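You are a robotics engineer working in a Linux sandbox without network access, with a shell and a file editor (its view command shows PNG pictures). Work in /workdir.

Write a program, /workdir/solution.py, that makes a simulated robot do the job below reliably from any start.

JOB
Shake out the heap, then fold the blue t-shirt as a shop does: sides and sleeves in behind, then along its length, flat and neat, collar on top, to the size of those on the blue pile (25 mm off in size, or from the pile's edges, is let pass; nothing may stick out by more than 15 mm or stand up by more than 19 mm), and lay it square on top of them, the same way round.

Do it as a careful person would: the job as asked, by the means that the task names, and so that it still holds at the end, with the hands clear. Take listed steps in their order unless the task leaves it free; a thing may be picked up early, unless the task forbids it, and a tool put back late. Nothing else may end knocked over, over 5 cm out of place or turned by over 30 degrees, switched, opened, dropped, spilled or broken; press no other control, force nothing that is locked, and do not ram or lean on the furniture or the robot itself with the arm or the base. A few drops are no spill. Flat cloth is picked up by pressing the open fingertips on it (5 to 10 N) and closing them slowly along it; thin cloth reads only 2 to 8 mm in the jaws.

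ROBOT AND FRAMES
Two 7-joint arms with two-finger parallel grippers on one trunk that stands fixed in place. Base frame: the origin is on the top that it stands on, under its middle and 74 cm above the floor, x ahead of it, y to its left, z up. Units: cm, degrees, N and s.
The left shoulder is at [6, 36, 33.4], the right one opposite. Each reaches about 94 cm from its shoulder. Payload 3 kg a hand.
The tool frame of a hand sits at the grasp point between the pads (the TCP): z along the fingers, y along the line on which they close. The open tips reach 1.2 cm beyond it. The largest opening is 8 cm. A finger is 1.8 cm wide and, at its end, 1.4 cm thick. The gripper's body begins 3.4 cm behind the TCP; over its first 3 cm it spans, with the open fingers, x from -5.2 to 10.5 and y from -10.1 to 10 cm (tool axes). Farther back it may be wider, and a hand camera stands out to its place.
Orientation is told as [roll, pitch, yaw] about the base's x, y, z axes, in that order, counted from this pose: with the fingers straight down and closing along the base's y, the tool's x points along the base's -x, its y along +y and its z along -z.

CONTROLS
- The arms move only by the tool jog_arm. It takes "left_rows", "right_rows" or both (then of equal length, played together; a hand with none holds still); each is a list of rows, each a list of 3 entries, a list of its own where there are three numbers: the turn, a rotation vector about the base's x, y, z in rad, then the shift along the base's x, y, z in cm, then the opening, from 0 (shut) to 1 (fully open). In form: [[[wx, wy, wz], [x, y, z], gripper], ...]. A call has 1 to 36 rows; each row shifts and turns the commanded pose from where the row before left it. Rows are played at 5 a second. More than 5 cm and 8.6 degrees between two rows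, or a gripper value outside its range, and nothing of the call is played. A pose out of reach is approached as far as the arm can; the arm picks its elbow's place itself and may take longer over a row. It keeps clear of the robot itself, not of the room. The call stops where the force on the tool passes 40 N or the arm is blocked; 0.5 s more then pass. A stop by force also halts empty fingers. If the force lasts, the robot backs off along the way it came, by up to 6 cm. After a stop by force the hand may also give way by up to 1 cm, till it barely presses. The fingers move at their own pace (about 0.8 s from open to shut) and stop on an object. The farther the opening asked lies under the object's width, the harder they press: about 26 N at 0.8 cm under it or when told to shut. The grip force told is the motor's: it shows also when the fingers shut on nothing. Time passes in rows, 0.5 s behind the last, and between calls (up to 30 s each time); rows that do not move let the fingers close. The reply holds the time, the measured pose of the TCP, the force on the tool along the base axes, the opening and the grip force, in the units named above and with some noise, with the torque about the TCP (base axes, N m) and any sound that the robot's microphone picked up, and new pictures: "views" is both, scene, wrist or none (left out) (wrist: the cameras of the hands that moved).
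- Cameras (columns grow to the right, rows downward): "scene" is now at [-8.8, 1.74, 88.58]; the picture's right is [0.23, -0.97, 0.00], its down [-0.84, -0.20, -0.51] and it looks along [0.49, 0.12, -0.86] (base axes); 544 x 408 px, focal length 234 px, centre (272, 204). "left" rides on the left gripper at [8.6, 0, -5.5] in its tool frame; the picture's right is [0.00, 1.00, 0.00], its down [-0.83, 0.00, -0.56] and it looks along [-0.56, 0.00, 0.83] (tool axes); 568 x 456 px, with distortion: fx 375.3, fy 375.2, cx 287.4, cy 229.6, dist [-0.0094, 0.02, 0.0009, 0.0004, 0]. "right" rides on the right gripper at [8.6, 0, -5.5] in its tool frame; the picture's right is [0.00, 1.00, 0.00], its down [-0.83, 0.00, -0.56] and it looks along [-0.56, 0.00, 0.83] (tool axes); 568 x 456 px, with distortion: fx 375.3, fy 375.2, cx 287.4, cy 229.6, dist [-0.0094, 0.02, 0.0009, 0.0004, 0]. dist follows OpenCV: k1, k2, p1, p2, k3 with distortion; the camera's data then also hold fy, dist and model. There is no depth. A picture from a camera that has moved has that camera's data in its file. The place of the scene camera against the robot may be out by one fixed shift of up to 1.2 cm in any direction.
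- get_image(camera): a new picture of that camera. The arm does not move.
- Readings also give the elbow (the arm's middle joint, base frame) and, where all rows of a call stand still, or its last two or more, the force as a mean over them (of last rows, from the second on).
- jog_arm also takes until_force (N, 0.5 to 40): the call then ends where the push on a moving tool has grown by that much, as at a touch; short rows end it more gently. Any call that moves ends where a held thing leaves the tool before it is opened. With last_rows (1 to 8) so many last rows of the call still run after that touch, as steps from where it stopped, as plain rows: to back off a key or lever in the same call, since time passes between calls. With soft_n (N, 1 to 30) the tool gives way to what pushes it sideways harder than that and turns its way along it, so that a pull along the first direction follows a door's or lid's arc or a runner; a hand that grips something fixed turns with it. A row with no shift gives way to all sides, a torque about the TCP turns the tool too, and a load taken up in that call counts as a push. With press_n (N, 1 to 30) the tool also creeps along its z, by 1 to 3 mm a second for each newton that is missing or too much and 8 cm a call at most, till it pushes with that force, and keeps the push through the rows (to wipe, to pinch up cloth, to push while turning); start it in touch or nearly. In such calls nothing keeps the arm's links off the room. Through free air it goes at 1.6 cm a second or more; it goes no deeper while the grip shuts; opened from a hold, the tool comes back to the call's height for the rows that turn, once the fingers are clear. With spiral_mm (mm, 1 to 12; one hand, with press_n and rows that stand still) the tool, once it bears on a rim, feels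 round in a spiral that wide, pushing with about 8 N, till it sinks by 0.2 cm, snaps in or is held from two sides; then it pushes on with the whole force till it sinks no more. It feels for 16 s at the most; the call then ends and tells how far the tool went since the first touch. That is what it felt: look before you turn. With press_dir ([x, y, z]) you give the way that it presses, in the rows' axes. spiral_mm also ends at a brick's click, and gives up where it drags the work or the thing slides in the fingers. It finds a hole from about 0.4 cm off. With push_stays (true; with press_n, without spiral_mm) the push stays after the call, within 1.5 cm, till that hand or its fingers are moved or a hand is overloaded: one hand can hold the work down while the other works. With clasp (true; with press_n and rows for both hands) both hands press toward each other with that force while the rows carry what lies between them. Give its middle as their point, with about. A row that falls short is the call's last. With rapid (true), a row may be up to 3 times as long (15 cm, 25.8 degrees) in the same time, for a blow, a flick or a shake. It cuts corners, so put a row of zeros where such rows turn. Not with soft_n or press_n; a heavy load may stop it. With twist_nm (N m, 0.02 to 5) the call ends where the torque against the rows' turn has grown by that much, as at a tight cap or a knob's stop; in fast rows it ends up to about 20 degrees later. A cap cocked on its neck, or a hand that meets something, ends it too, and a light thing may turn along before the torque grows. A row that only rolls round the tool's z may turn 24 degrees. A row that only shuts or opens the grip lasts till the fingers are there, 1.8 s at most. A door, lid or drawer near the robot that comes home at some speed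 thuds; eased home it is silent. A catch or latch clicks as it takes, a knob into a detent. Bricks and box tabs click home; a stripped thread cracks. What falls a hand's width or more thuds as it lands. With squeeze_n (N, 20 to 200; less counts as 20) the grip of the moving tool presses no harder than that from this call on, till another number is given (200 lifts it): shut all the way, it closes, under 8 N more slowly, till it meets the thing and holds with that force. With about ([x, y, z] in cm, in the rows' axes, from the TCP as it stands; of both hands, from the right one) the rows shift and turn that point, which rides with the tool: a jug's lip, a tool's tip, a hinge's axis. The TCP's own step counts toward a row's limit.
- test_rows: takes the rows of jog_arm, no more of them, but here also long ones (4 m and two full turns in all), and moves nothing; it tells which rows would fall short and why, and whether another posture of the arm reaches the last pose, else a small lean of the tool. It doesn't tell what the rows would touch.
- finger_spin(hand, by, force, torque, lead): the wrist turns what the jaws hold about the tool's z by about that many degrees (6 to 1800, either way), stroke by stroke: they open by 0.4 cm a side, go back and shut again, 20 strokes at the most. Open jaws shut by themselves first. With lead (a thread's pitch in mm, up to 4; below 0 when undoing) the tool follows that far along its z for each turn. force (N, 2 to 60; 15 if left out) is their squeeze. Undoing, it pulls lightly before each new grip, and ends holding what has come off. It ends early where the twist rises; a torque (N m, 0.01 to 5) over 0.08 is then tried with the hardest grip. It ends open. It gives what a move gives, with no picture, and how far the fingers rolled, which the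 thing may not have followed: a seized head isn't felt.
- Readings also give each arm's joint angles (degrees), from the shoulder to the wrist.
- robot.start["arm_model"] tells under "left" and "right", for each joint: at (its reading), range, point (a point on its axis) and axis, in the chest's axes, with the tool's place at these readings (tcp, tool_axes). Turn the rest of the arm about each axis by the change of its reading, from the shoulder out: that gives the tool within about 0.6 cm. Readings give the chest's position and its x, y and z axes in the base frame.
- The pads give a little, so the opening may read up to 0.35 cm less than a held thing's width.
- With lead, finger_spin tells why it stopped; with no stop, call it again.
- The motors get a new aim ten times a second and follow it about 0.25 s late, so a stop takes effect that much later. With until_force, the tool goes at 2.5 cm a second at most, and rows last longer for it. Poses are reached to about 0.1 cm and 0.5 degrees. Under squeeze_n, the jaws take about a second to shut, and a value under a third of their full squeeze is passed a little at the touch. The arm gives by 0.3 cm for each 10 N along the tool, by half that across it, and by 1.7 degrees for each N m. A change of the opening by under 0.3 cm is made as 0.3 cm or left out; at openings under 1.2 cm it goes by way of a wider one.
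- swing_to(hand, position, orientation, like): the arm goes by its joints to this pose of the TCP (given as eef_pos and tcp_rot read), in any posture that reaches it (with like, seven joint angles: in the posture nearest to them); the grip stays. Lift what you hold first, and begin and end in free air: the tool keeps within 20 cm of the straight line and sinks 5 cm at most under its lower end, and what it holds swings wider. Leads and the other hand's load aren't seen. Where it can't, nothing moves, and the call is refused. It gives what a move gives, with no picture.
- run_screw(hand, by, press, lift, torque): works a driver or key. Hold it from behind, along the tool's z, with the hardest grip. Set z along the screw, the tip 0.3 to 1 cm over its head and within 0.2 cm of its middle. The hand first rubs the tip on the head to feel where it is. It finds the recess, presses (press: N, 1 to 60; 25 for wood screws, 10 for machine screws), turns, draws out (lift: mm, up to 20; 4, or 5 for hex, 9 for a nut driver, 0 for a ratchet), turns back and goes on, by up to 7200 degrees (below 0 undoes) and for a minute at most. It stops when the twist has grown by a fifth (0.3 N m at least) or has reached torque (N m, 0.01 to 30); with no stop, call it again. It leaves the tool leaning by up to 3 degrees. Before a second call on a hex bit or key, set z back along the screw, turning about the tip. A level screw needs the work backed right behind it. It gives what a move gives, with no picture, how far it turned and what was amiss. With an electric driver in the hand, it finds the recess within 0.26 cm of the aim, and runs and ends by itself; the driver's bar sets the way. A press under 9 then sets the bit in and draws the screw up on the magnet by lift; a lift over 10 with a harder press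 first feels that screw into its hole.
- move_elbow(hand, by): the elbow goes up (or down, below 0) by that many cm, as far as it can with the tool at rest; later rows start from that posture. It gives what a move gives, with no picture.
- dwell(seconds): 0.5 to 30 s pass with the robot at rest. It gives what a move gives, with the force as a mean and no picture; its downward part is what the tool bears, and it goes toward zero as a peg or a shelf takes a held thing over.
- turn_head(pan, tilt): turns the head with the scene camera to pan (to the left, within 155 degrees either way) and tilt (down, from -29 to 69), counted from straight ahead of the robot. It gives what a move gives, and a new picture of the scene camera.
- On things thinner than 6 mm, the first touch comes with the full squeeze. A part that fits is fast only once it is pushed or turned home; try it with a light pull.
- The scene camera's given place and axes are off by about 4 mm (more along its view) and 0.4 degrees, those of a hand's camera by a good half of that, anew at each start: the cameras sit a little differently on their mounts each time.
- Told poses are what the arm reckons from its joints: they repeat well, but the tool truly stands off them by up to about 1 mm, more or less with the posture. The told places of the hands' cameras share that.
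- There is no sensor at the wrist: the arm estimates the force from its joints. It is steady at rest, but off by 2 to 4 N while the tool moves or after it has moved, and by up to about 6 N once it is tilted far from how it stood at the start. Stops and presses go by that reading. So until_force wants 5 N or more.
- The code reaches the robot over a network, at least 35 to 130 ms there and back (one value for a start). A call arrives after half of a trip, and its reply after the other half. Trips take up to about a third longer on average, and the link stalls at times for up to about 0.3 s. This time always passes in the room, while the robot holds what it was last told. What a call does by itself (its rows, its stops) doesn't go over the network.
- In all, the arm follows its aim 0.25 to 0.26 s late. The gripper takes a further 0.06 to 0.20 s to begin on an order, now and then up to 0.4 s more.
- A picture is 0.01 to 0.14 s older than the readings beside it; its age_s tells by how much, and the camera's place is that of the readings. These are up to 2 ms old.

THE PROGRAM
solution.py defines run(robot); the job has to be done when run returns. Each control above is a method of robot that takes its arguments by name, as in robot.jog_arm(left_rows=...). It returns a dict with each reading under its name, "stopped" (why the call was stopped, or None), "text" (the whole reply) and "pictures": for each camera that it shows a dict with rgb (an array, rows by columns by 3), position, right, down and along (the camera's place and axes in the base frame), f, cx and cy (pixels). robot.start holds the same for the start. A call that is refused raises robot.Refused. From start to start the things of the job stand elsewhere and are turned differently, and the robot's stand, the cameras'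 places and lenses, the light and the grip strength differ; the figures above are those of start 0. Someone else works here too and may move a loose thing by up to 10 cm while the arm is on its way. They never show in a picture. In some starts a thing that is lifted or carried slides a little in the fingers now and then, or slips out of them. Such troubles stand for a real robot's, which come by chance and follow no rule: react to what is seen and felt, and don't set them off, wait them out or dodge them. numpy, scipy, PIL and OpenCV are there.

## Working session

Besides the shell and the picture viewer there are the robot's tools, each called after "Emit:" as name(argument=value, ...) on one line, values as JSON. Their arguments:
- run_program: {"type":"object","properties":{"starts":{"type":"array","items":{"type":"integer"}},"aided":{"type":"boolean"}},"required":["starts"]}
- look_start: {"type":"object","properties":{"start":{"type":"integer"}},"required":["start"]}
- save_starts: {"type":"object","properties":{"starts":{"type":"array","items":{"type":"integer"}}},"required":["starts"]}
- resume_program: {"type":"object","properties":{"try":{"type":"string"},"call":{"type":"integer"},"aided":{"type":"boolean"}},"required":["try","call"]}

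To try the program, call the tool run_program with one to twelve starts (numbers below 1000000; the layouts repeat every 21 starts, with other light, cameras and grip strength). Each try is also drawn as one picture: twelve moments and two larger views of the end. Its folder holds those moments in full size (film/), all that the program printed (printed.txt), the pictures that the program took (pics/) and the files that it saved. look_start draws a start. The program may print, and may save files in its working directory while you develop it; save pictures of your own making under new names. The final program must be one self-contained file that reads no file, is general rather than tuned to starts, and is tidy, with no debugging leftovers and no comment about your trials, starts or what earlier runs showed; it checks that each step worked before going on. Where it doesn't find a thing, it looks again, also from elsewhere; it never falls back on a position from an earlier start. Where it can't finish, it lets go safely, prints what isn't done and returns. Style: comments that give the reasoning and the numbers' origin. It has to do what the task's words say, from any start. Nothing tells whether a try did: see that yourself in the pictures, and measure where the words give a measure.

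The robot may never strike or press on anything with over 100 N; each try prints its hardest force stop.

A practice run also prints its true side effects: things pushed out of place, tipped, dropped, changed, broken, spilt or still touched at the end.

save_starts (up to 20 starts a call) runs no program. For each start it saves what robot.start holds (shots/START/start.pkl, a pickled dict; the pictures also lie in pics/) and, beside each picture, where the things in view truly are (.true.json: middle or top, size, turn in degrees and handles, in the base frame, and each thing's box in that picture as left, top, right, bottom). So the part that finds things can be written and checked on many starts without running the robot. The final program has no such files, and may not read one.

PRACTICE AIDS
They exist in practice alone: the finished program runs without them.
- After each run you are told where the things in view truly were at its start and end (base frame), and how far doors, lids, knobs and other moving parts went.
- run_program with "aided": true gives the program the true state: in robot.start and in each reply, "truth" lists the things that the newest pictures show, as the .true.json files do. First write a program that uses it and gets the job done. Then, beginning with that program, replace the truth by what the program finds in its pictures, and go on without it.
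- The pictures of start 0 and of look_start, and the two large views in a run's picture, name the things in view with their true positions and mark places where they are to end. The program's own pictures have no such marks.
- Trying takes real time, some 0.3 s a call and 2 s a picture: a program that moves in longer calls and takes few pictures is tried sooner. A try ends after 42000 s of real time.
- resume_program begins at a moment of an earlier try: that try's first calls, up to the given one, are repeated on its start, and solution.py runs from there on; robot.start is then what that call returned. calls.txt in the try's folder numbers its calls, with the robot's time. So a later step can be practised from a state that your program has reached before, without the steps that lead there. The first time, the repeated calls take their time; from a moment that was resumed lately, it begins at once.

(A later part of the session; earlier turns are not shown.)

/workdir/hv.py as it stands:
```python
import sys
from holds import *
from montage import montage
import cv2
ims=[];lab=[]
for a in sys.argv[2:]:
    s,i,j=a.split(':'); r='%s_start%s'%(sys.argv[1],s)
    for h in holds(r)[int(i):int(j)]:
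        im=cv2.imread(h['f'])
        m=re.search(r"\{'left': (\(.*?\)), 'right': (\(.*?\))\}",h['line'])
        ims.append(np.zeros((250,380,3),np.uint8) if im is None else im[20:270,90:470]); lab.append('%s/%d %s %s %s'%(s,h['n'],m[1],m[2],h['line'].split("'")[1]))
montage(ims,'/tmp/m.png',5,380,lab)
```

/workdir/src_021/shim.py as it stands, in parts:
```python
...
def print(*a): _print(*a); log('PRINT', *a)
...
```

```bash
cd /workdir; sed -n 420,520p src/d_cloth.py; cat src/shim.py; cat mk
```

```text
def check_stack(bot, print_place):
    """The shirt has the pile's colour, so its place on the pile is told by its print, and what
    sticks out by the outline of both."""
    pile = bot.pile
    look(bot, pile.centre, STACK_TOP)
    edges, face = (View(bot.state['pictures']['left'], z) for z in (STACK_TOP, PILE_TOP + 2.5))
    stack = max(edges.things(), key=lambda thing: (pile.outside(MAP[thing]) < 0).sum(), default=None)
    ink = MAP[face.ink & (pile.outside(MAP) < 0)]
    if stack is None or len(ink) < 50:
        raise Failed('the shirt is not seen on the pile')
    bot.outline = outline(stack, pile)
    bot.require(pile.outside(MAP[stack]).max() < 2.2, 'the shirt sticks out over the pile')
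    bot.require(np.abs(print_start(pile.local(ink)) - print_place).max() < 2.5, 'the shirt is not square on the pile')


def set_aside(bot):
    """Lift the shirt in the right hand till it hangs free, and lower it into a heap on the right."""
    p = bot.pos('right')
    bot.move(right=[([max(p[0], 36), p[1], 35], None, 0), ([46, 0, 80], across('right', 10, 65), 0),
                    ([46, -32, 70], across('right', 10, 20), 0), ([42, -36, 14], across('right', -10), 0), (None, None, 1), ASIDE])


def clear_pile(bot):
    """Take a badly laid shirt off the pile, and set it down on the right."""
    pile = bot.pile
    for along in (-12, 0, 10):
        spot, R = pile.at(along, 0), across('right')
        if not look(bot, pile.centre, 1.0).things(None):
            continue
        bot.move(left=([47, 55, 40], across('left'), 1), right=([*spot, 22], R, 1), **FAST)
        bot.move(right=([*spot, PILE_TOP + 1], R, 1), step=0.5, touch=True, until_force=7)
        bot.jog(['right'], [0])
        if bot.holds('right'):
            return set_aside(bot)
        bot.move(right=[(None, None, 1), ([*spot, 22], R, 1), ASIDE])


# ---------------------------------------------------------------- the job

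ATTEMPTS = 4


def fold_and_stack(bot):
    if bot.home:
        clear_pile(bot)
        see_pile(bot, PILE_TOP)
        return_pile(bot, PILE_TOP)
    shake_out(bot)
    lay_face_up(bot)
    fold_sides(bot)
    top, print_place = see_strip(bot)
    fold_length(bot, top)
    fetch_pile(bot, see_packet(bot, top))
    draw_onto_pile(bot, see_packet(bot, top))
    check_stack(bot, print_place)


def run(robot):
    bot, undone = Bot(robot), []
    try:
        bot.call('turn_head', pan=0, tilt=55)  # takes in the table and a shirt held up over it
        find_pile(bot)
        for attempt in range(1, ATTEMPTS + 1):
            bot.flaws = undone if attempt == ATTEMPTS else None
            try:
                fold_and_stack(bot)
                break
            except Failed as why:
                print(f'Attempt {attempt} failed: {why}')
                if bot.home or attempt == ATTEMPTS or not any(bot.holds(h) for h in HANDS):
                    withdraw(bot)
        else:
            undone.append('the shirt is not folded and laid on the pile')
        if bot.home:
            return_pile(bot, STACK_TOP)
    except Failed as why:
        undone.append(str(why))
        withdraw(bot)
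    print('Not done: ' + '; '.join(undone) if undone else 'The shirt lies folded on the pile.')


# ================================================================ development only
import time as _time
_LOG = open('log.txt', 'w')
np.set_printoptions(precision=1, suppress=True, linewidth=200)
_print = print
def log(*a): _print(*a, file=_LOG, flush=True)
def print(*a): _print(*a); log('PRINT', *a)
Rect.__repr__ = lambda s: 'Rect(%.1f %.1f a=%.1f %.1fx%.1f)' % (*s.centre, s.angle, s.length, s.width)
_call = Bot.call
FILM = True
class _Cap(Exception): pass
def _logged(s, name, **k):
    if FILM and name == 'jog_arm' and k.get('views', 'none') == 'none' and (0 in s.grip.values()): k['views'] = 'scene'
    t = _time.time(); s.n = getattr(s, 'n', 0) + 1
    try: st = _call(s, name, **k)
    except Failed as e: log(s.n, name, 'REFUSED', e); raise
    log(s.n, name, 't=%.1f real=%.0f' % (st['time'], _time.time() - t), *[x for h in HANDS for x in (h[0].upper(), st[h + '_eef_pos'], np.round(st[h + '_tcp_rot']).astype(int).tolist(), st[h + '_opening'], 'F', st[h + '_wrist_force'], 'E', np.round(st[h + '_elbow']).astype(int).tolist())], st.get('stopped') or '')
    for c, p in (st.get('pictures') or {}).items(): log('   pic', c, int(p['rgb'][::37, ::41].sum()))
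    if st['time'] > CAP or _time.time() - _T0 > REAL: print('CAP'); raise _Cap
    for t in st.get('truth') or []:
        if 'neck' in t: log('   truth', t['own_corners'], t['neck'], t['lies_open'], t['top_z'], t['corners'], t['centre'])
    return st
Bot.call = _logged
def things(b): return [(t['name'][:5], *t['centre'][:2], t['yaw']) for t in b.state.get('truth') or [] if 'own_corners' not in t]
def cloth(b): return ([t for t in b.state.get('truth') or [] if 'neck' in t] or [None])[0]
def held(b):
    t = cloth(b)
    if t is None: return ''
    d = both(lambda h: np.linalg.norm(np.array(t['own_corners']) - b.pos(h), axis=1))
    return {h: (int(d[h].argmin()), float(d[h].min().round(1))) for h in HANDS}
def stereo(b, c, name):
    for dy in (-7, 7):
        b.move(left=([c[0] + 9, c[1] + dy, 40], tool(0, -34), 1), views='wrist', exact=False, **FAST); log('STEREO', name, b.n)
def _wrap(name, after=None):
    f = globals()[name]
    def g(b, *a, **k):
        log('==', name, *a)
        r = f(b, *a, **k)
        x = after(b, r, *a) if after else ''
        if name in ('see_pile', 'slide_pile', 'widen', 'pinch', 'find_pile', 'hold_up'): log('-->', name, r, x)
        elif after or r is not None: _print('%3d t=%.0f' % (b.n, b.state['time']), name, '' if r is None else r, x or ''); log('-->', name, r, x)
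        return r
    globals()[name] = g
top_z = lambda b: 'top_z %s' % (cloth(b) or {}).get('top_z')
def sides(b, name):
    f = b.pile.at(b.pile.length / 2, 0)
    try:
        b.move(left=[([57, f[1] - 3, 24], tool(-178, -10), 1), ([60, f[1] - 3, 11.5], tool(-178, -25), 1)], views='wrist', exact=False, **FAST); log('SIDE', name, b.n)
        b.move(left=[([57, f[1] + 3, 24], tool(-150, -10), 1), ([f[0] + 2, f[1] + 12, 24], tool(-90, 0, -15), 1), ([f[0] + 2, f[1] + 12, 10], tool(-90, 0, -28), 1)], views='wrist', exact=False, **FAST); log('END', name, b.n)
        b.move(left=([f[0] + 2, f[1] + 12, 25], tool(-90, 0, -10), 1), exact=False, **FAST)
    except Failed as e: print('side view', e); withdraw(b)
def trials(b):
    out = [top_z(b)]
    stereo(b, b.pile.centre + [0, 5], 'stack'); sides(b, 'stack')
    for name, back in (('pat1', 2.2), ('pat2', 5.2)):
        try: press_fold(b, back)
        except Failed as e: print('pat', e); withdraw(b)
        stereo(b, b.pile.centre + [0, 5], name); out.append(top_z(b)); sides(b, name)
    return out
_flare = flare
def flare(b):
    f = _flare(b); print('flare', round(f, 2)); return f
_wrap('find_pile', lambda b, r: (b.pile, things(b)))
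_wrap('see_pile', lambda b, r, z: (b.pile, things(b)))
_wrap('hold_up', lambda b, r: held(b))
_wrap('pinch', lambda b, r, t, *a: ' '.join('%s %s %s %s' % (h[0], b.pos(h), b.state[h + '_opening'], b.state[h + '_wrist_force'][2]) for h in t))
_wrap('pinch_through', lambda b, r, *a: [b.state[h + '_opening'] for h in HANDS])
_wrap('see_strip', lambda b, r: (top_z(b), STEREO and stereo(b, (38, -2), 'strip')))
_wrap('see_packet', lambda b, r, t: top_z(b))
_wrap('check_stack', lambda b, r, p: trials(b))
_wrap('return_pile', lambda b, r, z: (top_z(b), STEREO and stereo(b, b.pile.centre, 'end')))
_wrap('widen')
for _n in ('pick_up', 'take_lowest', 'change_corner', 'lay_face_up', 'fold_line', 'fold_sides', 'fold_length', 'fetch_pile', 'draw_onto_pile', 'press_fold', 'clear_pile', 'withdraw'): _wrap(_n)
_wrap('slide_pile', lambda b, r, p: (p, b.pile))
_require = Bot.require
def _soft(s, ok, flaw):
    if not ok: print('FLAW', flaw)
    if not any(w in flaw for w in LENIENT): _require(s, ok, flaw)
Bot.require = _soft
STEREO = True
LENIENT = ('as wide', 'middle', 'over the pile', 'square', 'cleanly', 'sticks', 'full length', 'laid flat')
CAP, REAL, _T0 = 600, 4700, _time.time()
ATTEMPTS = 2

_run = run
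def run(robot):
    try: _run(robot)
    except _Cap: pass
#!/bin/bash
cd /workdir; cat src/a_robot.py src/b_see.py src/c_pile.py src/d_cloth.py > core.py; cat core.py "$@" > solution.py
```

```bash
cd /workdir; cat src/c_pile.py; cat t/dry_s.py; cat t/cls.py; cat t/allholds.py
```

```text
# ---------------------------------------------------------------- the pile

def find_pile(bot):
    """The pile is the blue thing that fills its rectangle. Look closely at what the head sees,
    then along the table."""
    seen = View(bot.state['pictures']['scene'], PILE_TOP).things()
    places = sorted((MAP[thing].mean(0) for thing in seen), key=lambda p: -p[1])
    for x, y in places + [(36, y) for y in (60, 35, 10, -15)]:
        at = np.array([np.clip(x, 30, 42), y])
        view = look(bot, at, PILE_TOP)
        for thing in view.things():
            pile = Rect.around(MAP[thing], 0)
            full = thing.sum() * CELL ** 2 > 0.88 * pile.length * pile.width  # the collar's notch is 5 %
            whole = np.linalg.norm(pile.centre - at) < 14 and 22 < pile.width < pile.length < 42
            ink = pile.local(MAP[thing & view.ink])
            if full and whole and len(ink):
                if np.median(ink[:, 0]) < 0:  # the print lies in the half away from the collar
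                    raise Failed('the pile lies with its collars away from the robot')
                bot.pile, bot.outline = pile, outline(thing, pile)
                return
    raise Failed('the pile was not found')


def outline(thing, pile):
    """48 points round a thing's edge, in the pile's axes."""
    edge = pile.local(MAP[thing & ~ndi.binary_erosion(thing)])
    return edge[np.argsort(heading(edge.T))[np.linspace(0, len(edge) - 1, 48).astype(int)]]


def fit_outline(cloth, edge, guess):
    """The pile's pose within 12 cm and 30 degrees of the guess that lays the points of its edge
    on the cloth's outline, and the misfit from 0 to 1. The errors are capped, so cloth that
    touches the pile or a hidden stretch of edge does not draw the fit aside."""
    depth = (ndi.distance_transform_edt(cloth) - ndi.distance_transform_edt(~cloth)) * CELL
    a, b = guess.length / 2, guess.width / 2
    inner = [(x, y) for x in np.linspace(6 - a, a - 2, 4) for y in np.linspace(2 - b, b - 2, 4)]
    x, y = np.vstack([edge, inner]).T
    best = np.r_[guess.centre, guess.angle]
    for reach, cap in ((12, 3), (2, 1.5), (0.5, 0.8)):
        steps = np.linspace(-reach, reach, 13)
        poses = best + np.stack(np.meshgrid(steps, steps, 2.5 * steps), -1).reshape(-1, 3)
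        cos, sin = unit(poses[:, 2:])
        places = np.array([poses[:, :1] + cos * x - sin * y, poses[:, 1:2] + sin * x + cos * y])
        error = ndi.map_coordinates(depth, (MAP[0, 0, :, None, None] - places) / CELL, order=1, mode='nearest')
        error[:, len(edge):] = np.minimum(error[:, len(edge):], 0)
        misfit = np.minimum(np.abs(error), cap).mean(1) / cap
        best = poses[misfit.argmin()]
    return guess.moved(best[:2], best[2]), misfit.min()


def see_pile(bot, z):
    """Measure where the pile is now; look from other places if its outline does not fit."""
    fits = []
    for shift in ((0, 0), (0, 12), (0, -12)):
        fits.append(fit_outline(look(bot, bot.pile.centre + shift, z).cloth, bot.outline, bot.pile))
        bot.pile, misfit = min(fits, key=lambda fit: fit[1])
        if misfit < 0.5:
            return
    if misfit > 0.65:
        raise Failed('the pile is not where it should be')


# The pile is slid by the left hand's open fingers, flat against one face. A pose is (x, y, angle).
# A push is (face, ahead, aside, turn): face is the way it goes, counted from the pile's u.
# A board pushed at a spot beside its middle turns by spot * way / r^2, where r is how far from the
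# middle it bears on the table. While that spot lies between the fingers, it follows the hand.
BEARING = 260  # r^2: between 150 for a board that bears all over and 450 for one on its corners
SLANT = 0.2  # aside over ahead; more, and the fingers would slide along the face
END_TURN = 1.35  # degrees a cm; the shirts overhang the board's ends, and sharper turns twist them on it


def offset(x, y, angle, ahead, aside):
    cos, sin = unit(angle)
    return x + ahead * cos - aside * sin, y + ahead * sin + aside * cos


def slid(pose, push, t=1.0):
    """The pile's pose after that share of the push."""
    (x, y, angle), (face, ahead, aside, turn) = pose, push
    return (*offset(x, y, angle + face + turn * t / 2, ahead * t, aside * t), angle + turn * t)


def halves(pile, face):
    """How far from the middle the fingers meet a face, and half the face's length. They meet the
    collar end between the collar's tips, and the folded end at its bulge."""
    a, b = pile.length / 2, pile.width / 2
    return np.where(face % 180, b, np.where(face % 360, a + 0.9, a - 0.4)), np.where(face % 180, a - 0.5, b)


def possible(pile, face, ahead, aside, turn):
    """The nearest push that the pile follows. The fingers, 5.4 cm to each side, both meet the face
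    till they are half way to its corner, and the push may act 3.5 cm farther out."""
    depth, width = halves(pile, face)
    aside, most = np.clip(aside, -SLANT * ahead, SLANT * ahead), (width / 2 + 3.5) * ahead
    turn = np.clip(turn, *(np.degrees((s * most - depth * aside) / BEARING) for s in (-1, 1)))
    turn = np.where(face % 180, turn, np.clip(turn, -END_TURN * ahead, END_TURN * ahead))
    return np.array([face, ahead, aside, turn])


def fingers(pile, pose, push, t, gap=0):
    """Where the TCP is during the push, and the way it pushes. The fingertips stand 2 cm ahead of it."""
    (x, y, angle), (face, ahead, aside, turn) = slid(pose, push, t), push
    depth, width = halves(pile, face)
    spot = np.clip(-(BEARING * np.radians(turn) + depth * aside) / ahead, -width / 2, width / 2)
    return (*offset(x, y, angle + face, -depth - gap - 2, spot), angle + face)


def clear(bot, pose, push, least_y):
    """Whether the pile has room for the push, and the arm can do it."""
    pile, (foot_x, foot_y), ok = bot.pile, bot.arm['left'].shoulder[:2], True

    def room(x, y, angle):
        """The middle keeps 10 cm inside the far edge and within reach, and the edges left of least_y
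        and off the left arm's foot, which is 9.5 cm in radius."""
        along, aside = offset(0, 0, -angle, foot_x - x, foot_y - y)
        foot = np.hypot(np.maximum(abs(along) - pile.length / 2, 0), np.maximum(abs(aside) - pile.width / 2, 0))
        cos, sin = abs(unit(angle))
        right = y - sin * pile.length / 2 - cos * pile.width / 2
        return np.minimum.reduce([47 - x, x - 27, 68 - y, right - least_y, foot - 10.8])

    needed = min(0, room(*pile.centre, pile.angle) - 0.2)
    for t in np.linspace(0, 1, 6):
        x, y, way = fingers(pile, pose, push, t)
        wrist = np.hypot(*offset(x - foot_x, y - foot_y, way, -13, 0))
        outward = abs(nearest_angle(way - heading((x - foot_x, y - foot_y)), 0, 360)) < 50  # twists the forearm
        ok = ok & (27 < wrist) & (wrist < 70) & ~outward & (y > least_y + 10) & (room(*slid(pose, push, t)) > needed)
    x, y, _ = slid(pose, push)
    return ok & ((x > 33) | (y > 45))  # close before the arm's foot, the hand could not get behind it again


def miss(pose, goal):
    """How far a pose is off, in cm; 3 degrees shift the pile's corners by about 1 cm."""
    return np.sqrt((pose[0] - goal.centre[0]) ** 2 + (pose[1] - goal.centre[1]) ** 2 + (pose[2] - goal.angle) ** 2 / 9)


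def next_push(bot, goal, least_y, care):
    """Try all series of up to four pushes, the last aimed at the goal and the others from a fixed
    choice, and give the first push of the best series; None where it is best to leave the pile be.
    A push costs 1, a little more if it is long or, as the last, turns sharply. Each cm left over
    costs care, and no push is counted on to come nearer than 0.8 cm."""
    pile = bot.pile
    face, ahead, slant, bend = (a.ravel() for a in np.meshgrid(
        (0, 90, 180, 270), (2, 4, 7, 10, 13, 17, 21, 26, 32, 39), (-0.17, 0, 0.17), (-2.6, -1.3, 0, 1.3, 2.6)))
    choice = np.unique(possible(pile, face, ahead, slant * ahead, bend * ahead), axis=1)
    poses, cost, first = np.r_[pile.centre, pile.angle][:, None], np.ones(1), None
    least, best = care * miss(poses, goal)[0], None
    for number in range(1, 5):
        x, y, angle = poses
        way, middle = goal.centre[:, None] - [x, y], (angle + goal.angle) / 2
        face = 90 * np.round((heading(way) - middle) / 90)
        ahead, aside = offset(0, 0, -middle - face, *way)
        last = possible(pile, face, np.maximum(ahead, 0.3), aside, goal.angle - angle)
        total = cost + (last[1] + 10 * abs(last[3]) / last[1]) / 60 + care * np.maximum(miss(slid(poses, last), goal), 0.8)
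        total[~clear(bot, poses, last, least_y)] = np.inf
        if total.min(initial=np.inf) < least:
            least, best = total.min(), (last if first is None else first)[:, total.argmin()]
        if number == 4 or least < number + 1 + 0.8 * care:  # no longer series can be better
            break
        i, k = np.nonzero(clear(bot, poses[:, :, None], choice[:, None], least_y))
        first = choice[:, k] if first is None else first[:, i]
        poses, cost = np.array(slid(poses[:, i], choice[:, k])), cost[i] + 1 + choice[1, k] / 60
        order = np.argsort(cost)  # of the ways to the same 1.5 cm and 4 degrees, keep the cheapest
        keep = order[np.unique(np.round(poses[:, order].T / [1.5, 1.5, 4]) @ [1e6, 1e3, 1], return_index=True)[1]]
        poses, cost, first = poses[:, keep], cost[keep], first[:, keep]
    return best


def slide_pile(bot, push):
    pile, foot = bot.pile, bot.arm['left'].shoulder[:2]
    pose = (*pile.centre, pile.angle)

    def hand(t, gap, z):
        # Leant by 38 degrees, the gripper's body stays off the shirts, and at z = 1.7 the fingertips
        # bear on the board. Higher up, the hand stands out from the shoulder so as not to fold the arm.
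        *p, way = fingers(pile, pose, push, t, gap)
        wrist = p - 13 * unit(way) - foot
        out = max(0, 23 + 0.7 * z - np.linalg.norm(wrist))
        return np.r_[p + out * unit(heading(p - foot)), z], tool(way - 182, *38 * unit(way)), 1

    slide = [hand(t, 0, 1.7) for t in np.linspace(0, 1, 9)]
    away = [hand(1, 2.5, 2), hand(1, 3.5, 10), hand(1, 3.5, 17)]
    bot.move(left=hand(0, 4, 17), ease=False, **FAST)
    bot.prepare(ease=False, left=[hand(0, 3.5, 1.7)] + slide + away)
    for gap in (3.5, 7):  # a corner of the board may stand out from under the shirts
        bot.move(left=hand(0, gap, 8), ease=False)
        if not bot.move(left=hand(0, gap, 1.7), ease=False, step=1, touch=True, until_force=10):
            break
    else:
        raise Failed('something lies where the fingers should go down')
    for t, part in ((0.5, slide), (1, away)):  # half way is the best guess if the push is cut short
        *centre, angle = slid(pose, push, t)
        bot.pile = pile.moved(centre, angle)
        bot.move(left=part, ease=False, step=1.5 if part is slide else 4.8)


def steer(bot, goal, least_y, z, care):
    """Push and look till another push is not worth while. Gives how far the pile is off then.
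    Each push shifts the shirts a little on their board, so the later ones must gain more."""
    mishaps = 0
    for pushes in range(10):
        push = next_push(bot, goal, least_y, care if pushes < 6 else min(care, 1))
        if push is None or mishaps > 2:
            break
        try:
            slide_pile(bot, push)
        except Failed as why:
            print('A push went wrong:', why)
            withdraw(bot)
            mishaps += 1
        see_pile(bot, z)
    return miss((*bot.pile.centre, bot.pile.angle), goal)


def fetch_pile(bot, fold):
    """Bring the pile in line with the folded shirt, collar end toward it; the shirt follows the
    hands, so a few cm do not matter. The gap of 8 cm leaves room for the hands, and for the shirt's
    lower half to straighten before it meets the pile. Much nearer than x = 40, the right arm
    would meet the left one over the pile."""
    see_pile(bot, PILE_TOP)
    bot.home = bot.pile
    x, y = fold.centre
    goal = bot.pile.moved((np.clip(x, 42, 44), y + 8 + bot.pile.length / 2), 90)
    if steer(bot, goal, y + 3, PILE_TOP, care=0.7) > 6:
        raise Failed('the pile could not be brought to the shirt')


def return_pile(bot, z):
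    if steer(bot, bot.home, -12, z, care=2) > 3.5:  # the board may be 1.5 cm farther off than the shirts
        raise Failed('the pile is not back in its place')
    bot.home = None
import sys,time,pickle,copy; sys.path.insert(0,'/workdir')
import numpy as np, cv2, solution as core
from solution import both,Rect,MAP,heading,HANDS
from mock import Mock
np.set_printoptions(precision=1,suppress=True,linewidth=200)
Rect.__repr__=lambda s:'Rect(%.1f %.1f a=%.1f %.1fx%.1f)'%(*s.centre,s.angle,s.length,s.width)
W={'shirt':None,'ink':None,'pile':None,'hangs':[]}
def disc(c,r): return np.linalg.norm(MAP-c,axis=2)<r
def box(r): return r.outside(MAP)<0
def spike(a,b,w=8):
    a,b=np.array(a,float),np.array(b,float); r=Rect(a,heading(b-a)); q=r.local(MAP); L=np.linalg.norm(b-a)
    return (q[...,0]>0)&(np.abs(q[...,1])<w*(1-q[...,0]/L))
def fake(picture,points):
    p=W['pile']; cloth=box(p); ink=box(Rect(p.at(8,0),p.angle,13,15))
    if W['shirt'] is not None: cloth=cloth|W['shirt']
    if W['ink'] is not None: ink=ink|W['ink']
    return cloth,ink
core.cloth_and_ink=fake
def before(name,f):
    g=getattr(core,name)
    def w(bot,*a,**k):
        if not QUIET: print('==',name,a if name in('push','take_lowest','change_corner') else '')
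        m.stage=name; f(bot,*a,**k); return g(bot,*a,**k)
    setattr(core,name,w)
def after(name,f):
    g=getattr(core,name)
    def w(bot,*a,**k):
        r=g(bot,*a,**k); f(bot,*a,**k); return r
    setattr(core,name,w)
def S(shirt,ink=None): W['shirt'],W['ink']=shirt,ink
before('pick_up',lambda b:S(disc((43,10),9)|spike((43,10),TIP)))
before('take_lowest',lambda b,h:S(spike((46,-25),(47,3)) if h=='right' else spike((46,10),(48,-20))))
before('change_corner',lambda b,h,t,d:S(disc((40,0),12)|spike((40,0),(52,13) if t[0]>0 else (24,-9) if h=='right' else (31,13))))
before('hold_up',lambda b:W.update(now=W['hangs'].pop(0)))
before('lay_face_up',lambda b:0)
before("fold_sides",lambda b:S(box(Rect((42,-6),90,58,30)),box(Rect((30,-10),90,2.5,14))))
before('see_strip',lambda b:S(box(Rect((40,-8),90,68,27)),box(Rect((40,-16),90,13,15))))
before('fold_length',lambda b,t:0)
before('see_packet',lambda b,t:S(box(Rect((40,-18.3),90,33.5,27))))
before('draw_onto_pile',lambda b,p:0)
before('check_stack',lambda b,p:S(None))
before('clear_pile',lambda b:0)
before('slide_pile',lambda b,p:0)
def pushed(b,f):
    p=b.pile; W['pile']=p.moved(p.centre+RNG.normal(0,NOISE,2),p.angle+RNG.normal(0,3*NOISE)); print('   push',f,'->',W['pile'])
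after('slide_pile',pushed)
H={'diagonal':(78,[2,8,16,43,43,42,39,37,31,22],0),'mirrored':(78,[2,8,16,43,43,42,39,37,31,22][::-1],0),'sleeves':(68,[6,40,55,54,53,52,51,50,49,50],.04),'sleeves-':(68,[6,40,55,54,53,52,51,50,49,50],0),'side':(58,[40,41,43,46,47,49,52,67,64,54],.04),'side-':(58,[40,41,43,46,47,49,52,67,64,54],0),'other':(45,[60]*10,0),'short':(68,[26]*10,0),'tangled':(68,[20]*10,0),'left':(58,[54,64,67,52,49,47,46,43,41,40],0)}
_widen=core.widen
core.widen=lambda b,span,**k:_widen(b,min(span,H[W['now']][0]) if span>70 else span,**k)
def outline(bot):
    s,d,i=H[W['now']]; return np.interp(np.arange(101),np.arange(5,100,10),d),i
core.hanging_outline=outline
FL=[]
core.flare=lambda b:FL.pop(0) if FL else 0
before('press_fold',lambda b,k:0)
class M(Mock):
    def jog_arm(s,**k):
        import io,contextlib
        f=io.StringIO()
        with contextlib.redirect_stdout(f): r=Mock.jog_arm(s,**k)
        for l in f.getvalue().splitlines(): print(s.stage if QUIET else '',l)
        return r
def go(home,hangs,shot=0,tip=(29,17),quiet=True,noise=0,seed=0):
    global m,QUIET,TIP,NOISE,RNG
    QUIET,TIP,NOISE,RNG=quiet,tip,noise,np.random.default_rng(seed)
    W.update(pile=Rect(*home,35.2,27.5),hangs=list(hangs),shirt=None,ink=None)
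    m=M(pickle.load(open('/workdir/shots/%d/start.pkl'%shot,'rb')),quiet); m.stage='start'
    t=time.process_time(); core.run(m); print('  home',home,'end',W['pile'],'t=%.0f cpu=%.0f'%(m.t,time.process_time()-t))
if __name__=='__main__':
    go(((35.1,51.9),1.7),['diagonal','side'],quiet=False)
import sys; sys.path.insert(0,'/workdir/t')
from hv import *
np.set_printoptions(precision=0,suppress=True,linewidth=200)
K={(0,2):'diagonal',(1,3):'diagonal',(2,0):'mirrored',(3,1):'mirrored',(3,2):'sleeves',(2,3):'sleeves',(0,3):'side',(1,2):'side',(3,0):'mside',(2,1):'mside'}
for h in H: h['k']=K.get(label(h),'other'); h['span']=h['L'][1]-h['R'][1]; h['p']=np.median(h['depth'][1:].reshape(10,10),axis=1)
if __name__=='__main__':
  for k in ('diagonal','mirrored','sleeves','side','mside','other'):
    S=[h for h in H if h['k']==k and h['run']>='018']
    P=np.array([h['p'] for h in S]); print(k,len(S)); 
    for q in (10,50,90): print('   ',q,np.percentile(P,q,axis=0),np.percentile([h['span'] for h in S],q).round())
  for h in H:
    if h['k'] in('sleeves','mirrored') and h['run']>='018': print(h['k'],h['run'],h['p'],round(h['span']),h['depth'].max(),round(h['ink'],3))
import sys,re,glob,os,pickle; sys.path.insert(0,'/workdir'); sys.path.insert(0,'/workdir/t'); os.chdir('/workdir')
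import numpy as np
from util import load
from lp import index
from see import Fake,hanging_outline,Failed
out=[]
for d in sorted(glob.glob('runs/0[12]*')):
    r=d[5:]
    if r<'017': continue
    L=open(d+'/log.txt').read()
    H=[]
    if os.path.exists(d+'/holds.pkl'): H=pickle.load(open(d+'/holds.pkl','rb'))
    elif '   pic' in L:
        I={x[0]:x[3] for x in index(r) if x[2]=='scene'}
        for l in L.split('\n'):
            m=re.match(r'(\d+) (\w+) t=([\d.]+) real=(\d+) L (\[.*?\]) .* R (\[.*?\]) ',l)
            if m: last=(int(m[1]),eval(m[5]),eval(m[6]))
            if l.startswith('   truth'): T=np.array(re.findall(r'-?\d+\.\d+',l)[:15],float).reshape(5,3)
            if l.startswith('--> hold_up') and I.get(last[0]): H.append(dict(n=last[0],L=last[1],R=last[2],T=T,line=l,f=I[last[0]]))
    for h in H:
        b=Fake({'pictures':{'scene':load(h['f'])},'left_eef_pos':h['L'],'right_eef_pos':h['R']})
        try: h['depth'],h['ink']=hanging_outline(b)
        except Failed: continue
        h['run']=r; out.append(h)
pickle.dump(out,open('/tmp/holds.pkl','wb')); print(len(out))
```

```bash
cd /workdir; ls /tmp/holds.pkl || python3 t/allholds.py; cat t/hv.py; cd t; python3 - <<'E'
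from cls import *
for k in ('diagonal','mirrored','sleeves','side','mside','other'):
    S=[h for h in H if h['k']==k and h['run']>='018']
    print(k,len(S))
    for h in S[-26:]: print('  ',h['run'],h['n'],h['p'],round(h['span']),h['depth'].max(),round(h['ink'],3),h['line'][12:90])
E
```

```text
/tmp/holds.pkl
import sys,pickle,re; sys.path.insert(0,'/workdir')
import numpy as np,cv2
from util import load
import core
H=pickle.load(open('/tmp/holds.pkl','rb'))
def label(h):
    d=[np.linalg.norm(h['T'][:4]-np.array(h[k]),axis=1) for k in 'LR']
    return tuple(int(x.argmin()) if x.min()<6.5 else -1 for x in d)
def rect(h):
    c=load(h['f']); L,R=np.array(h['L']),np.array(h['R'])
    Y,Z=np.meshgrid(np.arange(45,-45,-0.4),np.arange(76,-4,-0.4)); P=np.stack([0*Y+47,Y,Z],-1)
    from util import project
    uv=project(c,P).astype(np.float32); im=cv2.remap(c['rgb'][...,::-1],uv[...,0],uv[...,1],cv2.INTER_LINEAR)
    im=np.clip(255*(im/255.)**0.65,0,255).astype(np.uint8)
    for k,p in enumerate(h['T']): cv2.putText(im,'0123n'[k],(int((45-p[1])/0.4)-4,int((76-p[2])/0.4)+4),0,0.45,(0,255,255) if p[0]<47 else (0,0,255),1)
    cv2.putText(im,'%s %s'%(h['run'].replace('_start','/'),label(h)),(2,12),0,0.42,(0,0,255),1)
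    cv2.putText(im,re.search(r"\('([^']*)",h['line'])[1]+' %.0f'%(L[1]-R[1]),(2,195),0,0.45,(0,0,160),1)
    return im
def show(S,n=6):
    ims=[rect(h) for h in S]; ims+=[ims[0]*0]*(-len(ims)%n)
    cv2.imwrite('/tmp/m.png',np.vstack([np.hstack(ims[i:i+n]) for i in range(0,len(ims),n)]))
if __name__=='__main__':
    from collections import Counter
    print(Counter((label(h),re.search(r"\('([^']*)",h['line'])[1]) for h in H))
    show([h for h in H if eval(sys.argv[1])])
diagonal 44
   020_start14 16 [ 3. 10. 18. 44. 44. 44. 42. 40. 34. 32.] 73 44.5 0.0 ('diagonal', np.float64(44.5)) {'left': (0, 1.4), 'right': (2, 2.3)}
   020_start15 16 [ 2.  8. 16. 42. 42. 41. 40. 38. 33. 31.] 73 43.0 0.0 ('diagonal', np.float64(43.0)) {'left': (0, 1.7), 'right': (2, 2.0)}
   020_start17 16 [ 2.  8. 16. 42. 42. 41. 40. 39. 33. 31.] 74 42.0 0.0 ('diagonal', np.float64(42.0)) {'left': (0, 1.9), 'right': (2, 1.9)}
   020_start18 24 [ 2.  7. 16. 40. 40. 40. 38. 35. 28. 14.] 74 40.5 0.0 ('diagonal', np.float64(40.5)) {'left': (0, 1.9), 'right': (2, 1.9)}
   020_start18 88 [ 4. 12. 19. 38. 36. 34. 30. 23. 12.  2.] 74 38.5 0.0 ('mirrored', np.float64(38.5)) {'left': (1, 2.6), 'right': (3, 0.4)}
   020_start19 16 [ 1.  8. 16. 42. 42. 41. 40. 38. 33. 31.] 74 42.0 0.0 ('diagonal', np.float64(42.0)) {'left': (0, 2.0), 'right': (2, 2.0)}
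   020_start20 16 [ 4. 10. 19. 44. 44. 42. 41. 40. 34. 26.] 74 44.5 0.0 ('diagonal', np.float64(44.5)) {'left': (0, 1.9), 'right': (2, 1.9)}
   020_start3 16 [ 4. 12. 20. 46. 46. 46. 45. 43. 36. 32.] 74 46.0 0.0 ('diagonal', np.float64(46.0)) {'left': (0, 1.2), 'right': (2, 2.1)}
   020_start6 25 [ 0.  5. 51. 51. 52. 54. 50. 48.  2.  0.] 74 53.5 0.051 ('diagonal', np.float64(44.0)) {'left': (0, 1.6), 'right': (2, 1.7)}
   020_start9 24 [ 3.  8. 17. 40. 39. 39. 36. 34. 28. 12.] 74 40.0 0.0 ('diagonal', np.float64(40.0)) {'left': (0, 1.9), 'right': (2, 1.6)}
   020_start9 123 [ 4. 13. 31. 39. 38. 36. 32. 25. 13.  4.] 74 40.5 0.0 ('mirrored', np.float64(40.5)) {'left': (0, 0.6), 'right': (2, 2.3)}
   021_start0 23 [ 1.  6. 15. 40. 42. 42. 42. 40. 34. 28.] 74 42.0 0.0 ('mirrored', np.float64(42.0)) {'left': (0, 1.6), 'right': (2, 2.5)}
   021_start0 39 [ 5. 15. 25. 44. 44. 42. 38. 30. 20.  2.] 74 44.5 0.0 ('diagonal', np.float64(44.5)) {'left': (0, 1.4), 'right': (2, 0.6)}
   021_start1 24 [ 3. 11. 20. 46. 45. 44. 42. 38. 31. 15.] 74 47.0 0.0 ('diagonal', np.float64(47.0)) {'left': (0, 1.4), 'right': (2, 1.9)}
   021_start1 41 [ 5. 14. 24. 52. 51. 48. 45. 42. 34. 24.] 74 53.0 0.015 ('diagonal', np.float64(53.0)) {'left': (1, 0.5), 'right': (3, 0.9)}
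   021_start1 58 [ 6. 15. 41. 51. 50. 48. 44. 39. 33. 20.] 74 51.5 0.0 ('diagonal', np.float64(51.5)) {'left': (0, 1.8), 'right': (2, 1.6)}
   021_start12 16 [ 4. 11. 20. 44. 44. 42. 41. 39. 34. 33.] 71 44.0 0.0 ('diagonal', np.float64(44.0)) {'left': (0, 3.0), 'right': (2, 2.0)}
   021_start13 24 [ 3. 10. 19. 44. 43. 42. 40. 37. 27. 12.] 74 44.5 0.0 ('diagonal', np.float64(44.5)) {'left': (0, 2.1), 'right': (2, 1.4)}
   021_start14 16 [ 3. 10. 19. 43. 43. 42. 42. 39. 32. 28.] 72 43.5 0.0 ('diagonal', np.float64(43.5)) {'left': (0, 2.8), 'right': (2, 2.4)}
   021_start17 16 [ 1.  8. 16. 42. 42. 42. 40. 38. 33. 30.] 74 42.5 0.0 ('diagonal', np.float64(42.5)) {'left': (0, 1.2), 'right': (2, 2.0)}
   021_start17 61 [ 4. 14. 29. 48. 47. 44. 42. 37. 31. 16.] 74 47.5 0.0 ('diagonal', np.float64(47.5)) {'left': (0, 1.2), 'right': (2, 3.1)}
   021_start19 16 [ 1.  8. 16. 42. 42. 42. 42. 40. 36. 31.] 71 42.0 0.0 ('diagonal', np.float64(42.0)) {'left': (0, 1.7), 'right': (2, 1.5)}
   021_start20 16 [ 4. 12. 20. 44. 44. 42. 41. 39. 33. 31.] 72 44.5 0.0 ('diagonal', np.float64(44.5)) {'left': (0, 2.3), 'right': (2, 1.5)}
   021_start3 16 [ 5. 14. 22. 46. 46. 46. 45. 42. 36. 34.] 72 47.0 0.0 ('diagonal', np.float64(47.0)) {'left': (0, 1.9), 'right': (2, 2.3)}
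   021_start6 25 [ 3. 12. 20. 46. 45. 44. 42. 38. 31. 10.] 74 46.0 0.0 ('diagonal', np.float64(46.0)) {'left': (0, 0.7), 'right': (2, 1.6)}
   021_start9 46 [ 4. 14. 27. 44. 44. 44. 42. 37. 33. 12.] 74 44.5 0.0 ('diagonal', np.float64(44.5)) {'left': (0, 1.7), 'right': (2, 1.7)}
mirrored 4
   018_start9 131 [ 9. 26. 33. 40. 42. 44. 45. 40. 20. 12.] 74 48.0 0.0 ('mirrored', np.float64(48.0)) ({'left': (3, 0.5), 'right': (1, 1.6)}, array([
   020_start18 70 [10. 28. 34. 40. 42. 42. 44. 28. 15.  6.] 74 45.5 0.004 ('mirrored', np.float64(45.5)) {'left': (2, 1.8), 'right': (0, 1.2)}
   021_start18 32 [ 5. 28. 32. 40. 42. 43. 44. 24. 15.  7.] 74 44.5 0.012 ('mirrored', np.float64(44.5)) {'left': (2, 0.4), 'right': (0, 1.2)}
   021_start18 50 [ 1.  8. 24. 35. 38. 40. 42. 28. 14.  5.] 74 43.5 0.006 ('mirrored', np.float64(43.5)) {'left': (2, 0.3), 'right': (0, 2.3)}
sleeves 18
   018_start1 16 [ 4.  9. 49. 52. 51. 51. 50. 49. 48.  4.] 69 52.5 0.038 ('sleeves', np.float64(51.0)) ({'left': (3, 1.0), 'right': (2, 1.8)}, array([ 
   018_start1 39 [ 5. 46. 44. 46. 46. 47. 46. 47. 10.  5.] 69 47.5 0.0 ('sleeves', np.float64(46.5)) ({'left': (2, 5.3), 'right': (3, 0.8)}, array([ 
   018_start6 16 [ 4.  9. 50. 49. 50. 50. 48. 48. 49.  6.] 71 50.5 0.037 ('sleeves', np.float64(49.5)) ({'left': (3, 0.3), 'right': (2, 0.8)}, array([ 
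   018_start8 69 [ 6. 25. 48. 52. 52. 52. 54. 55. 54. 53.] 55 55.5 0.027 ('other', np.float64(55.5)) ({'left': (3, 1.3), 'right': (2, 1.2)}, array([ 5,
   018_start9 16 [ 6. 19. 50. 50. 50. 50. 48. 48. 48.  5.] 64 51.0 0.039 ('sleeves', np.float64(50.5)) ({'left': (3, 2.2), 'right': (2, 1.5)}, array([ 
   020_start18 16 [ 4. 10. 47. 51. 49. 49. 48. 48. 47.  4.] 68 51.0 0.032 ('sleeves', np.float64(49.0)) {'left': (3, 1.5), 'right': (2, 1.9)}
   020_start18 78 [ 1.  4. 47. 46. 46. 46. 46. 46. 47.  5.] 70 47.5 0.0 ('sleeves', np.float64(46.5)) {'left': (2, 1.8), 'right': (3, 0.3)}
   020_start6 16 [11. 38. 52. 51. 50. 49. 48. 49. 49.  6.] 64 53.0 0.035 ('sleeves', np.float64(49.5)) {'left': (3, 1.9), 'right': (2, 1.6)}
   020_start9 16 [ 4.  8. 49. 48. 48. 48. 48. 47. 47.  4.] 69 49.0 0.039 ('sleeves', np.float64(48.0)) {'left': (3, 0.7), 'right': (2, 1.5)}
   020_start9 115 [ 6.  9. 50. 49. 49. 49. 49. 49. 13.  5.] 70 51.0 0.0 ('sleeves', np.float64(49.0)) {'left': (3, 0.8), 'right': (2, 2.2)}
   021_start0 48 [ 5. 45. 44. 44. 44. 42. 43. 30.  3.  0.] 74 46.0 0.0 ('diagonal', np.float64(46.0)) {'left': (3, 4.8), 'right': (2, 0.6)}
   021_start1 16 [10. 13. 52. 51. 52. 51. 50. 48. 50.  4.] 67 52.5 0.034 ('sleeves', np.float64(51.0)) {'left': (3, 0.5), 'right': (2, 2.0)}
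   021_start13 16 [ 5.  9. 52. 51. 51. 51. 50. 49. 49.  6.] 67 52.0 0.038 ('sleeves', np.float64(51.0)) {'left': (3, 1.6), 'right': (2, 1.4)}
   021_start18 16 [ 2.  8. 34. 50. 48. 48. 48. 48. 48. 46.] 69 51.0 0.03 ('diagonal', np.float64(51.0)) {'left': (3, 0.8), 'right': (2, 2.1)}
   021_start18 42 [ 0.  3. 37. 44. 44. 44. 44. 44. 47.  4.] 72 48.5 0.0 ('mirrored', np.float64(48.5)) {'left': (2, 0.4), 'right': (3, 4.2)}
   021_start6 16 [10. 30. 50. 49. 48. 48. 48. 48. 48.  5.] 65 50.5 0.035 ('sleeves', np.float64(48.0)) {'left': (3, 1.4), 'right': (2, 1.6)}
   021_start9 16 [ 7. 15. 20. 26. 30. 25. 19. 12.  6.  4.] 68 31.5 0.024 ('other', np.float64(31.5)) {'left': (3, 1.0), 'right': (2, 1.8)}
   021_start9 31 [ 8. 16. 24. 30. 30. 23. 17. 10.  6.  2.] 74 32.5 0.016 ('other', np.float64(32.5)) {'left': (3, 1.0), 'right': (2, 1.7)}
side 36
   018_start7 25 [40. 41. 42. 42. 42. 47. 61. 54. 50. 50.] 55 65.0 0.025 ('side, front', np.float64(42.0)) ({'left': (0, 1.2), 'right': (3, 2.1)}, arra
   018_start8 24 [42. 42. 42. 42. 46. 48. 49. 64. 52. 52.] 55 66.0 0.027 ('side, front', np.float64(42.0)) ({'left': (0, 0.4), 'right': (3, 1.7)}, arra
   018_start9 32 [ 1. 38. 39. 41. 42. 42. 43. 66. 51. 48.] 54 66.0 0.031 ('side, front', np.float64(39.5)) ({'left': (0, 1.6), 'right': (3, 1.1)}, arra
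   020_start0 24 [10. 41. 42. 43. 43. 44. 44. 63. 49. 50.] 55 65.0 0.026 ('side, front', np.float64(42.0)) {'left': (0, 0.7), 'right': (3, 2.4)}
   020_start11 24 [ 1. 40. 41. 42. 43. 44. 47. 65. 49. 50.] 55 67.0 0.028 ('side, front', np.float64(41.5)) {'left': (0, 1.7), 'right': (3, 2.3)}
   020_start12 24 [38. 40. 42. 44. 46. 49. 61. 65. 52. 52.] 55 67.0 0.029 ('side, front', np.float64(43.0)) {'left': (0, 0.8), 'right': (3, 1.7)}
   020_start14 24 [37. 39. 42. 44. 45. 48. 49. 65. 50. 50.] 55 66.0 0.027 ('side, front', np.float64(43.0)) {'left': (0, 1.4), 'right': (3, 2.6)}
   020_start15 24 [10. 40. 40. 43. 46. 44. 45. 60. 65. 40.] 55 66.0 0.033 ('side, front', np.float64(41.0)) {'left': (0, 1.7), 'right': (3, 2.4)}
   020_start17 24 [26. 40. 40. 40. 44. 46. 49. 60. 55. 51.] 55 61.0 0.028 ('side, front', np.float64(40.0)) {'left': (0, 1.9), 'right': (3, 2.1)}
   020_start18 32 [ 0.  1. 36. 38. 40. 43. 47. 55. 69. 44.] 49 70.5 0.034 ('side, front', np.float64(37.0)) {'left': (0, 2.0), 'right': (3, 1.5)}
   020_start19 24 [ 3. 38. 41. 44. 46. 46. 47. 60. 52. 54.] 52 62.5 0.032 ('side, front', np.float64(42.5)) {'left': (0, 2.0), 'right': (3, 1.8)}
   020_start20 24 [42. 44. 45. 48. 50. 52. 57. 58. 60. 56.] 55 62.0 0.026 ('side, front', np.float64(46.0)) {'left': (0, 2.1), 'right': (3, 1.5)}
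   020_start3 24 [44. 45. 47. 49. 51. 52. 53. 66. 60. 60.] 55 68.0 0.034 ('side, front', np.float64(48.0)) {'left': (0, 1.1), 'right': (3, 1.6)}
   020_start6 33 [ 1. 42. 40. 41. 42. 44. 46. 66. 53. 46.] 54 68.5 0.026 ('side, front', np.float64(40.5)) {'left': (0, 1.6), 'right': (3, 2.1)}
   020_start9 32 [ 0. 35. 38. 39. 40. 41. 42. 54. 63. 47.] 48 66.5 0.036 ('side, front', np.float64(38.5)) {'left': (0, 1.8), 'right': (3, 2.0)}
   020_start9 107 [22. 24. 28. 41. 52. 50. 50. 50. 46. 39.] 55 52.5 0.0 ('other', np.float64(52.5)) {'left': (1, 0.4), 'right': (2, 1.9)}
   021_start1 50 [46. 46. 48. 50. 52. 54. 55. 63. 71. 56.] 54 71.5 0.0 ('side, back', np.float64(49.0)) {'left': (1, 0.5), 'right': (2, 1.6)}
   021_start12 24 [40. 44. 45. 46. 46. 46. 44. 70. 59. 43.] 52 71.0 0.041 ('side, front', np.float64(45.5)) {'left': (0, 3.0), 'right': (3, 1.6)}
   021_start13 32 [14. 47. 48. 48. 49. 50. 48. 48. 71. 48.] 53 71.5 0.036 ('side, front', np.float64(48.0)) {'left': (0, 2.0), 'right': (3, 1.2)}
   021_start14 24 [43. 40. 42. 46. 47. 46. 52. 70. 48. 44.] 54 70.5 0.043 ('side, front', np.float64(43.5)) {'left': (0, 2.9), 'right': (3, 1.6)}
   021_start17 24 [12. 41. 42. 44. 45. 46. 48. 54. 70. 48.] 54 70.0 0.039 ('side, front', np.float64(43.0)) {'left': (0, 1.2), 'right': (3, 1.7)}
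   021_start17 52 [12. 38. 44. 46. 46. 48. 64. 68. 52. 50.] 55 69.0 0.0 ('side, back', np.float64(46.0)) {'left': (1, 1.1), 'right': (2, 3.2)}
   021_start19 24 [16. 42. 43. 45. 45. 46. 46. 64. 56. 41.] 54 69.0 0.041 ('side, front', np.float64(44.5)) {'left': (0, 1.8), 'right': (3, 1.6)}
   021_start20 24 [42. 42. 44. 46. 48. 50. 60. 65. 62. 53.] 53 65.5 0.032 ('side, front', np.float64(44.5)) {'left': (0, 2.3), 'right': (3, 1.8)}
   021_start3 24 [44. 44. 46. 47. 48. 48. 51. 70. 59. 46.] 55 71.0 0.04 ('side, front', np.float64(46.0)) {'left': (0, 2.0), 'right': (3, 1.6)}
   021_start6 33 [ 6. 36. 47. 48. 48. 48. 48. 52. 66. 52.] 54 66.5 0.023 ('side, front', np.float64(47.5)) {'left': (0, 0.7), 'right': (3, 0.8)}
mside 2
   021_start0 56 [20. 31. 40. 46. 46. 50. 60. 60. 38. 42.] 50 63.0 0.0 ('other', np.float64(63.0)) {'left': (3, 4.0), 'right': (0, 5.8)}
   021_start18 24 [ 1. 51. 56. 61. 65. 68. 67. 48. 46. 49.] 55 69.0 0.0 ('other', np.float64(69.0)) {'left': (3, 0.9), 'right': (0, 1.3)}
other 26
   018_start10 37 [20. 30. 38. 40. 40. 42. 46. 52. 55. 54.] 55 55.5 0.051 ('side, front', np.float64(39.5)) ({'left': (0, 14.0), 'right': (3, 18.2)}, ar
   018_start3 37 [21. 35. 42. 40. 43. 44. 55. 59. 50. 39.] 66 59.0 0.045 ('other', np.float64(59.0)) ({'left': (0, 12.8), 'right': (3, 19.8)}, array([2
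   018_start3 45 [ 9. 24. 34. 36. 44. 42. 37. 33. 29. 15.] 74 44.5 0.013 ('diagonal', np.float64(44.5)) ({'left': (1, 7.3), 'right': (3, 19.4)}, array(
   018_start3 60 [ 7. 16. 26. 35. 32. 34. 32. 28. 23. 16.] 74 37.0 0.011 ('diagonal', np.float64(37.0)) ({'left': (1, 7.9), 'right': (3, 18.8)}, array(
   018_start3 68 [18. 40. 38. 34. 30. 24. 18. 20. 22. 15.] 61 41.5 0.0 ('other', np.float64(41.5)) ({'left': (0, 9.0), 'right': (3, 19.6)}, array([16
   018_start3 77 [15. 46. 45. 45. 42. 37. 32. 34. 34. 21.] 62 46.5 0.015 ('other', np.float64(46.5)) ({'left': (0, 8.9), 'right': (3, 1.6)}, array([13,
   018_start3 86 [ 6. 14. 20. 22. 22. 26. 26. 22. 14.  6.] 74 28.5 0.002 ('other', np.float64(28.5)) ({'left': (1, 8.8), 'right': (3, 1.6)}, array([ 5,
   018_start3 94 [22. 48. 46. 45. 43. 48. 52. 49. 44. 35.] 61 52.5 0.0 ('sleeves', np.float64(46.0)) ({'left': (1, 8.2), 'right': (2, 5.4)}, array([1
   018_start3 102 [ 6. 15. 22. 27. 45. 44. 42. 38. 28. 10.] 74 45.5 0.0 ('diagonal', np.float64(45.5)) ({'left': (0, 8.2), 'right': (2, 5.4)}, array([
   018_start3 110 [34. 56. 54. 51. 53. 58. 56. 52. 44. 33.] 60 58.0 0.017 ('sleeves', np.float64(55.5)) ({'left': (0, 12.0), 'right': (3, 1.7)}, array([
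   018_start3 118 [10. 26. 36. 36. 44. 42. 38. 34. 29. 16.] 73 45.0 0.021 ('diagonal', np.float64(49.0)) ({'left': (1, 7.5), 'right': (3, 1.7)}, array([
   018_start8 37 [19. 32. 40. 38. 38. 38. 51. 58. 48. 37.] 64 58.5 0.042 ('other', np.float64(58.5)) ({'left': (0, 12.1), 'right': (3, 20.0)}, array([1
   018_start8 45 [ 3. 19. 29. 27. 36. 46. 40. 35. 28. 16.] 70 48.0 0.035 ('diagonal', np.float64(48.0)) ({'left': (1, 9.8), 'right': (3, 20.0)}, array(
   018_start8 53 [ 1. 13. 29. 40. 49. 57. 63. 67. 70. 62.] 40 70.0 0.0 ('other', np.float64(70.0)) ({'left': (1, 13.0), 'right': (0, 21.8)}, array([ 
   018_start8 61 [14. 38. 46. 52. 54. 42. 32. 28. 18.  6.] 63 55.0 0.0 ('mirrored', np.float64(55.0)) ({'left': (3, 1.3), 'right': (0, 20.8)}, array(
   018_start8 85 [ 1.  4.  6. 12. 18. 23. 28. 36. 40. 31.] 70 39.5 0.0 ('diagonal', np.float64(39.5)) ({'left': (0, 2.5), 'right': (1, 28.3)}, array(
   018_start8 125 [ 5. 18. 26. 34. 37. 39. 39. 42. 18. 10.] 73 42.0 0.048 ('diagonal', np.float64(42.0)) ({'left': (2, 0.7), 'right': (0, 6.9)}, array([
   020_start18 55 [ 4. 19. 28. 36. 32. 37. 34. 30. 24. 13.] 74 38.5 0.0 ('diagonal', np.float64(38.5)) {'left': (1, 0.4), 'right': (3, 24.9)}
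   020_start18 96 [ 1.  6.  6. 10. 14. 18. 23. 32. 38. 35.] 63 41.0 0.0 ('diagonal', np.float64(41.0)) {'left': (1, 2.7), 'right': (0, 20.6)}
   020_start9 52 [ 4. 17. 25. 29. 29. 41. 37. 30. 18.  8.] 74 41.5 0.003 ('diagonal', np.float64(41.5)) {'left': (1, 3.0), 'right': (3, 24.1)}
   020_start9 67 [ 5. 16. 26. 35. 32. 29. 30. 25. 20. 20.] 74 36.0 0.0 ('diagonal', np.float64(36.0)) {'left': (1, 3.2), 'right': (3, 16.0)}
   020_start9 75 [33. 37. 35. 30. 26. 22. 19. 14. 16.  9.] 61 39.0 0.015 ('mirrored', np.float64(39.0)) {'left': (0, 1.5), 'right': (3, 14.2)}
   020_start9 84 [44. 43. 42. 41. 40. 38. 37. 44. 52. 54.] 61 58.0 0.02 ('other', np.float64(58.0)) {'left': (0, 1.6), 'right': (3, 15.2)}
   020_start9 99 [ 6. 16. 15. 16. 18. 34. 34. 30. 23. 14.] 65 37.0 0.032 ('diagonal', np.float64(37.0)) {'left': (1, 0.5), 'right': (3, 14.8)}
   021_start17 44 [ 5. 23. 34. 39. 34. 32. 29. 26. 22. 10.] 74 40.0 0.0 ('diagonal', np.float64(40.0)) {'left': (1, 1.0), 'right': (3, 22.2)}
   021_start18 58 [38. 44. 39. 32. 32. 31. 30. 29. 30.  0.] 69 46.5 0.0 ('diagonal', np.float64(46.5)) {'left': (3, 28.2), 'right': (0, 2.4)}
```

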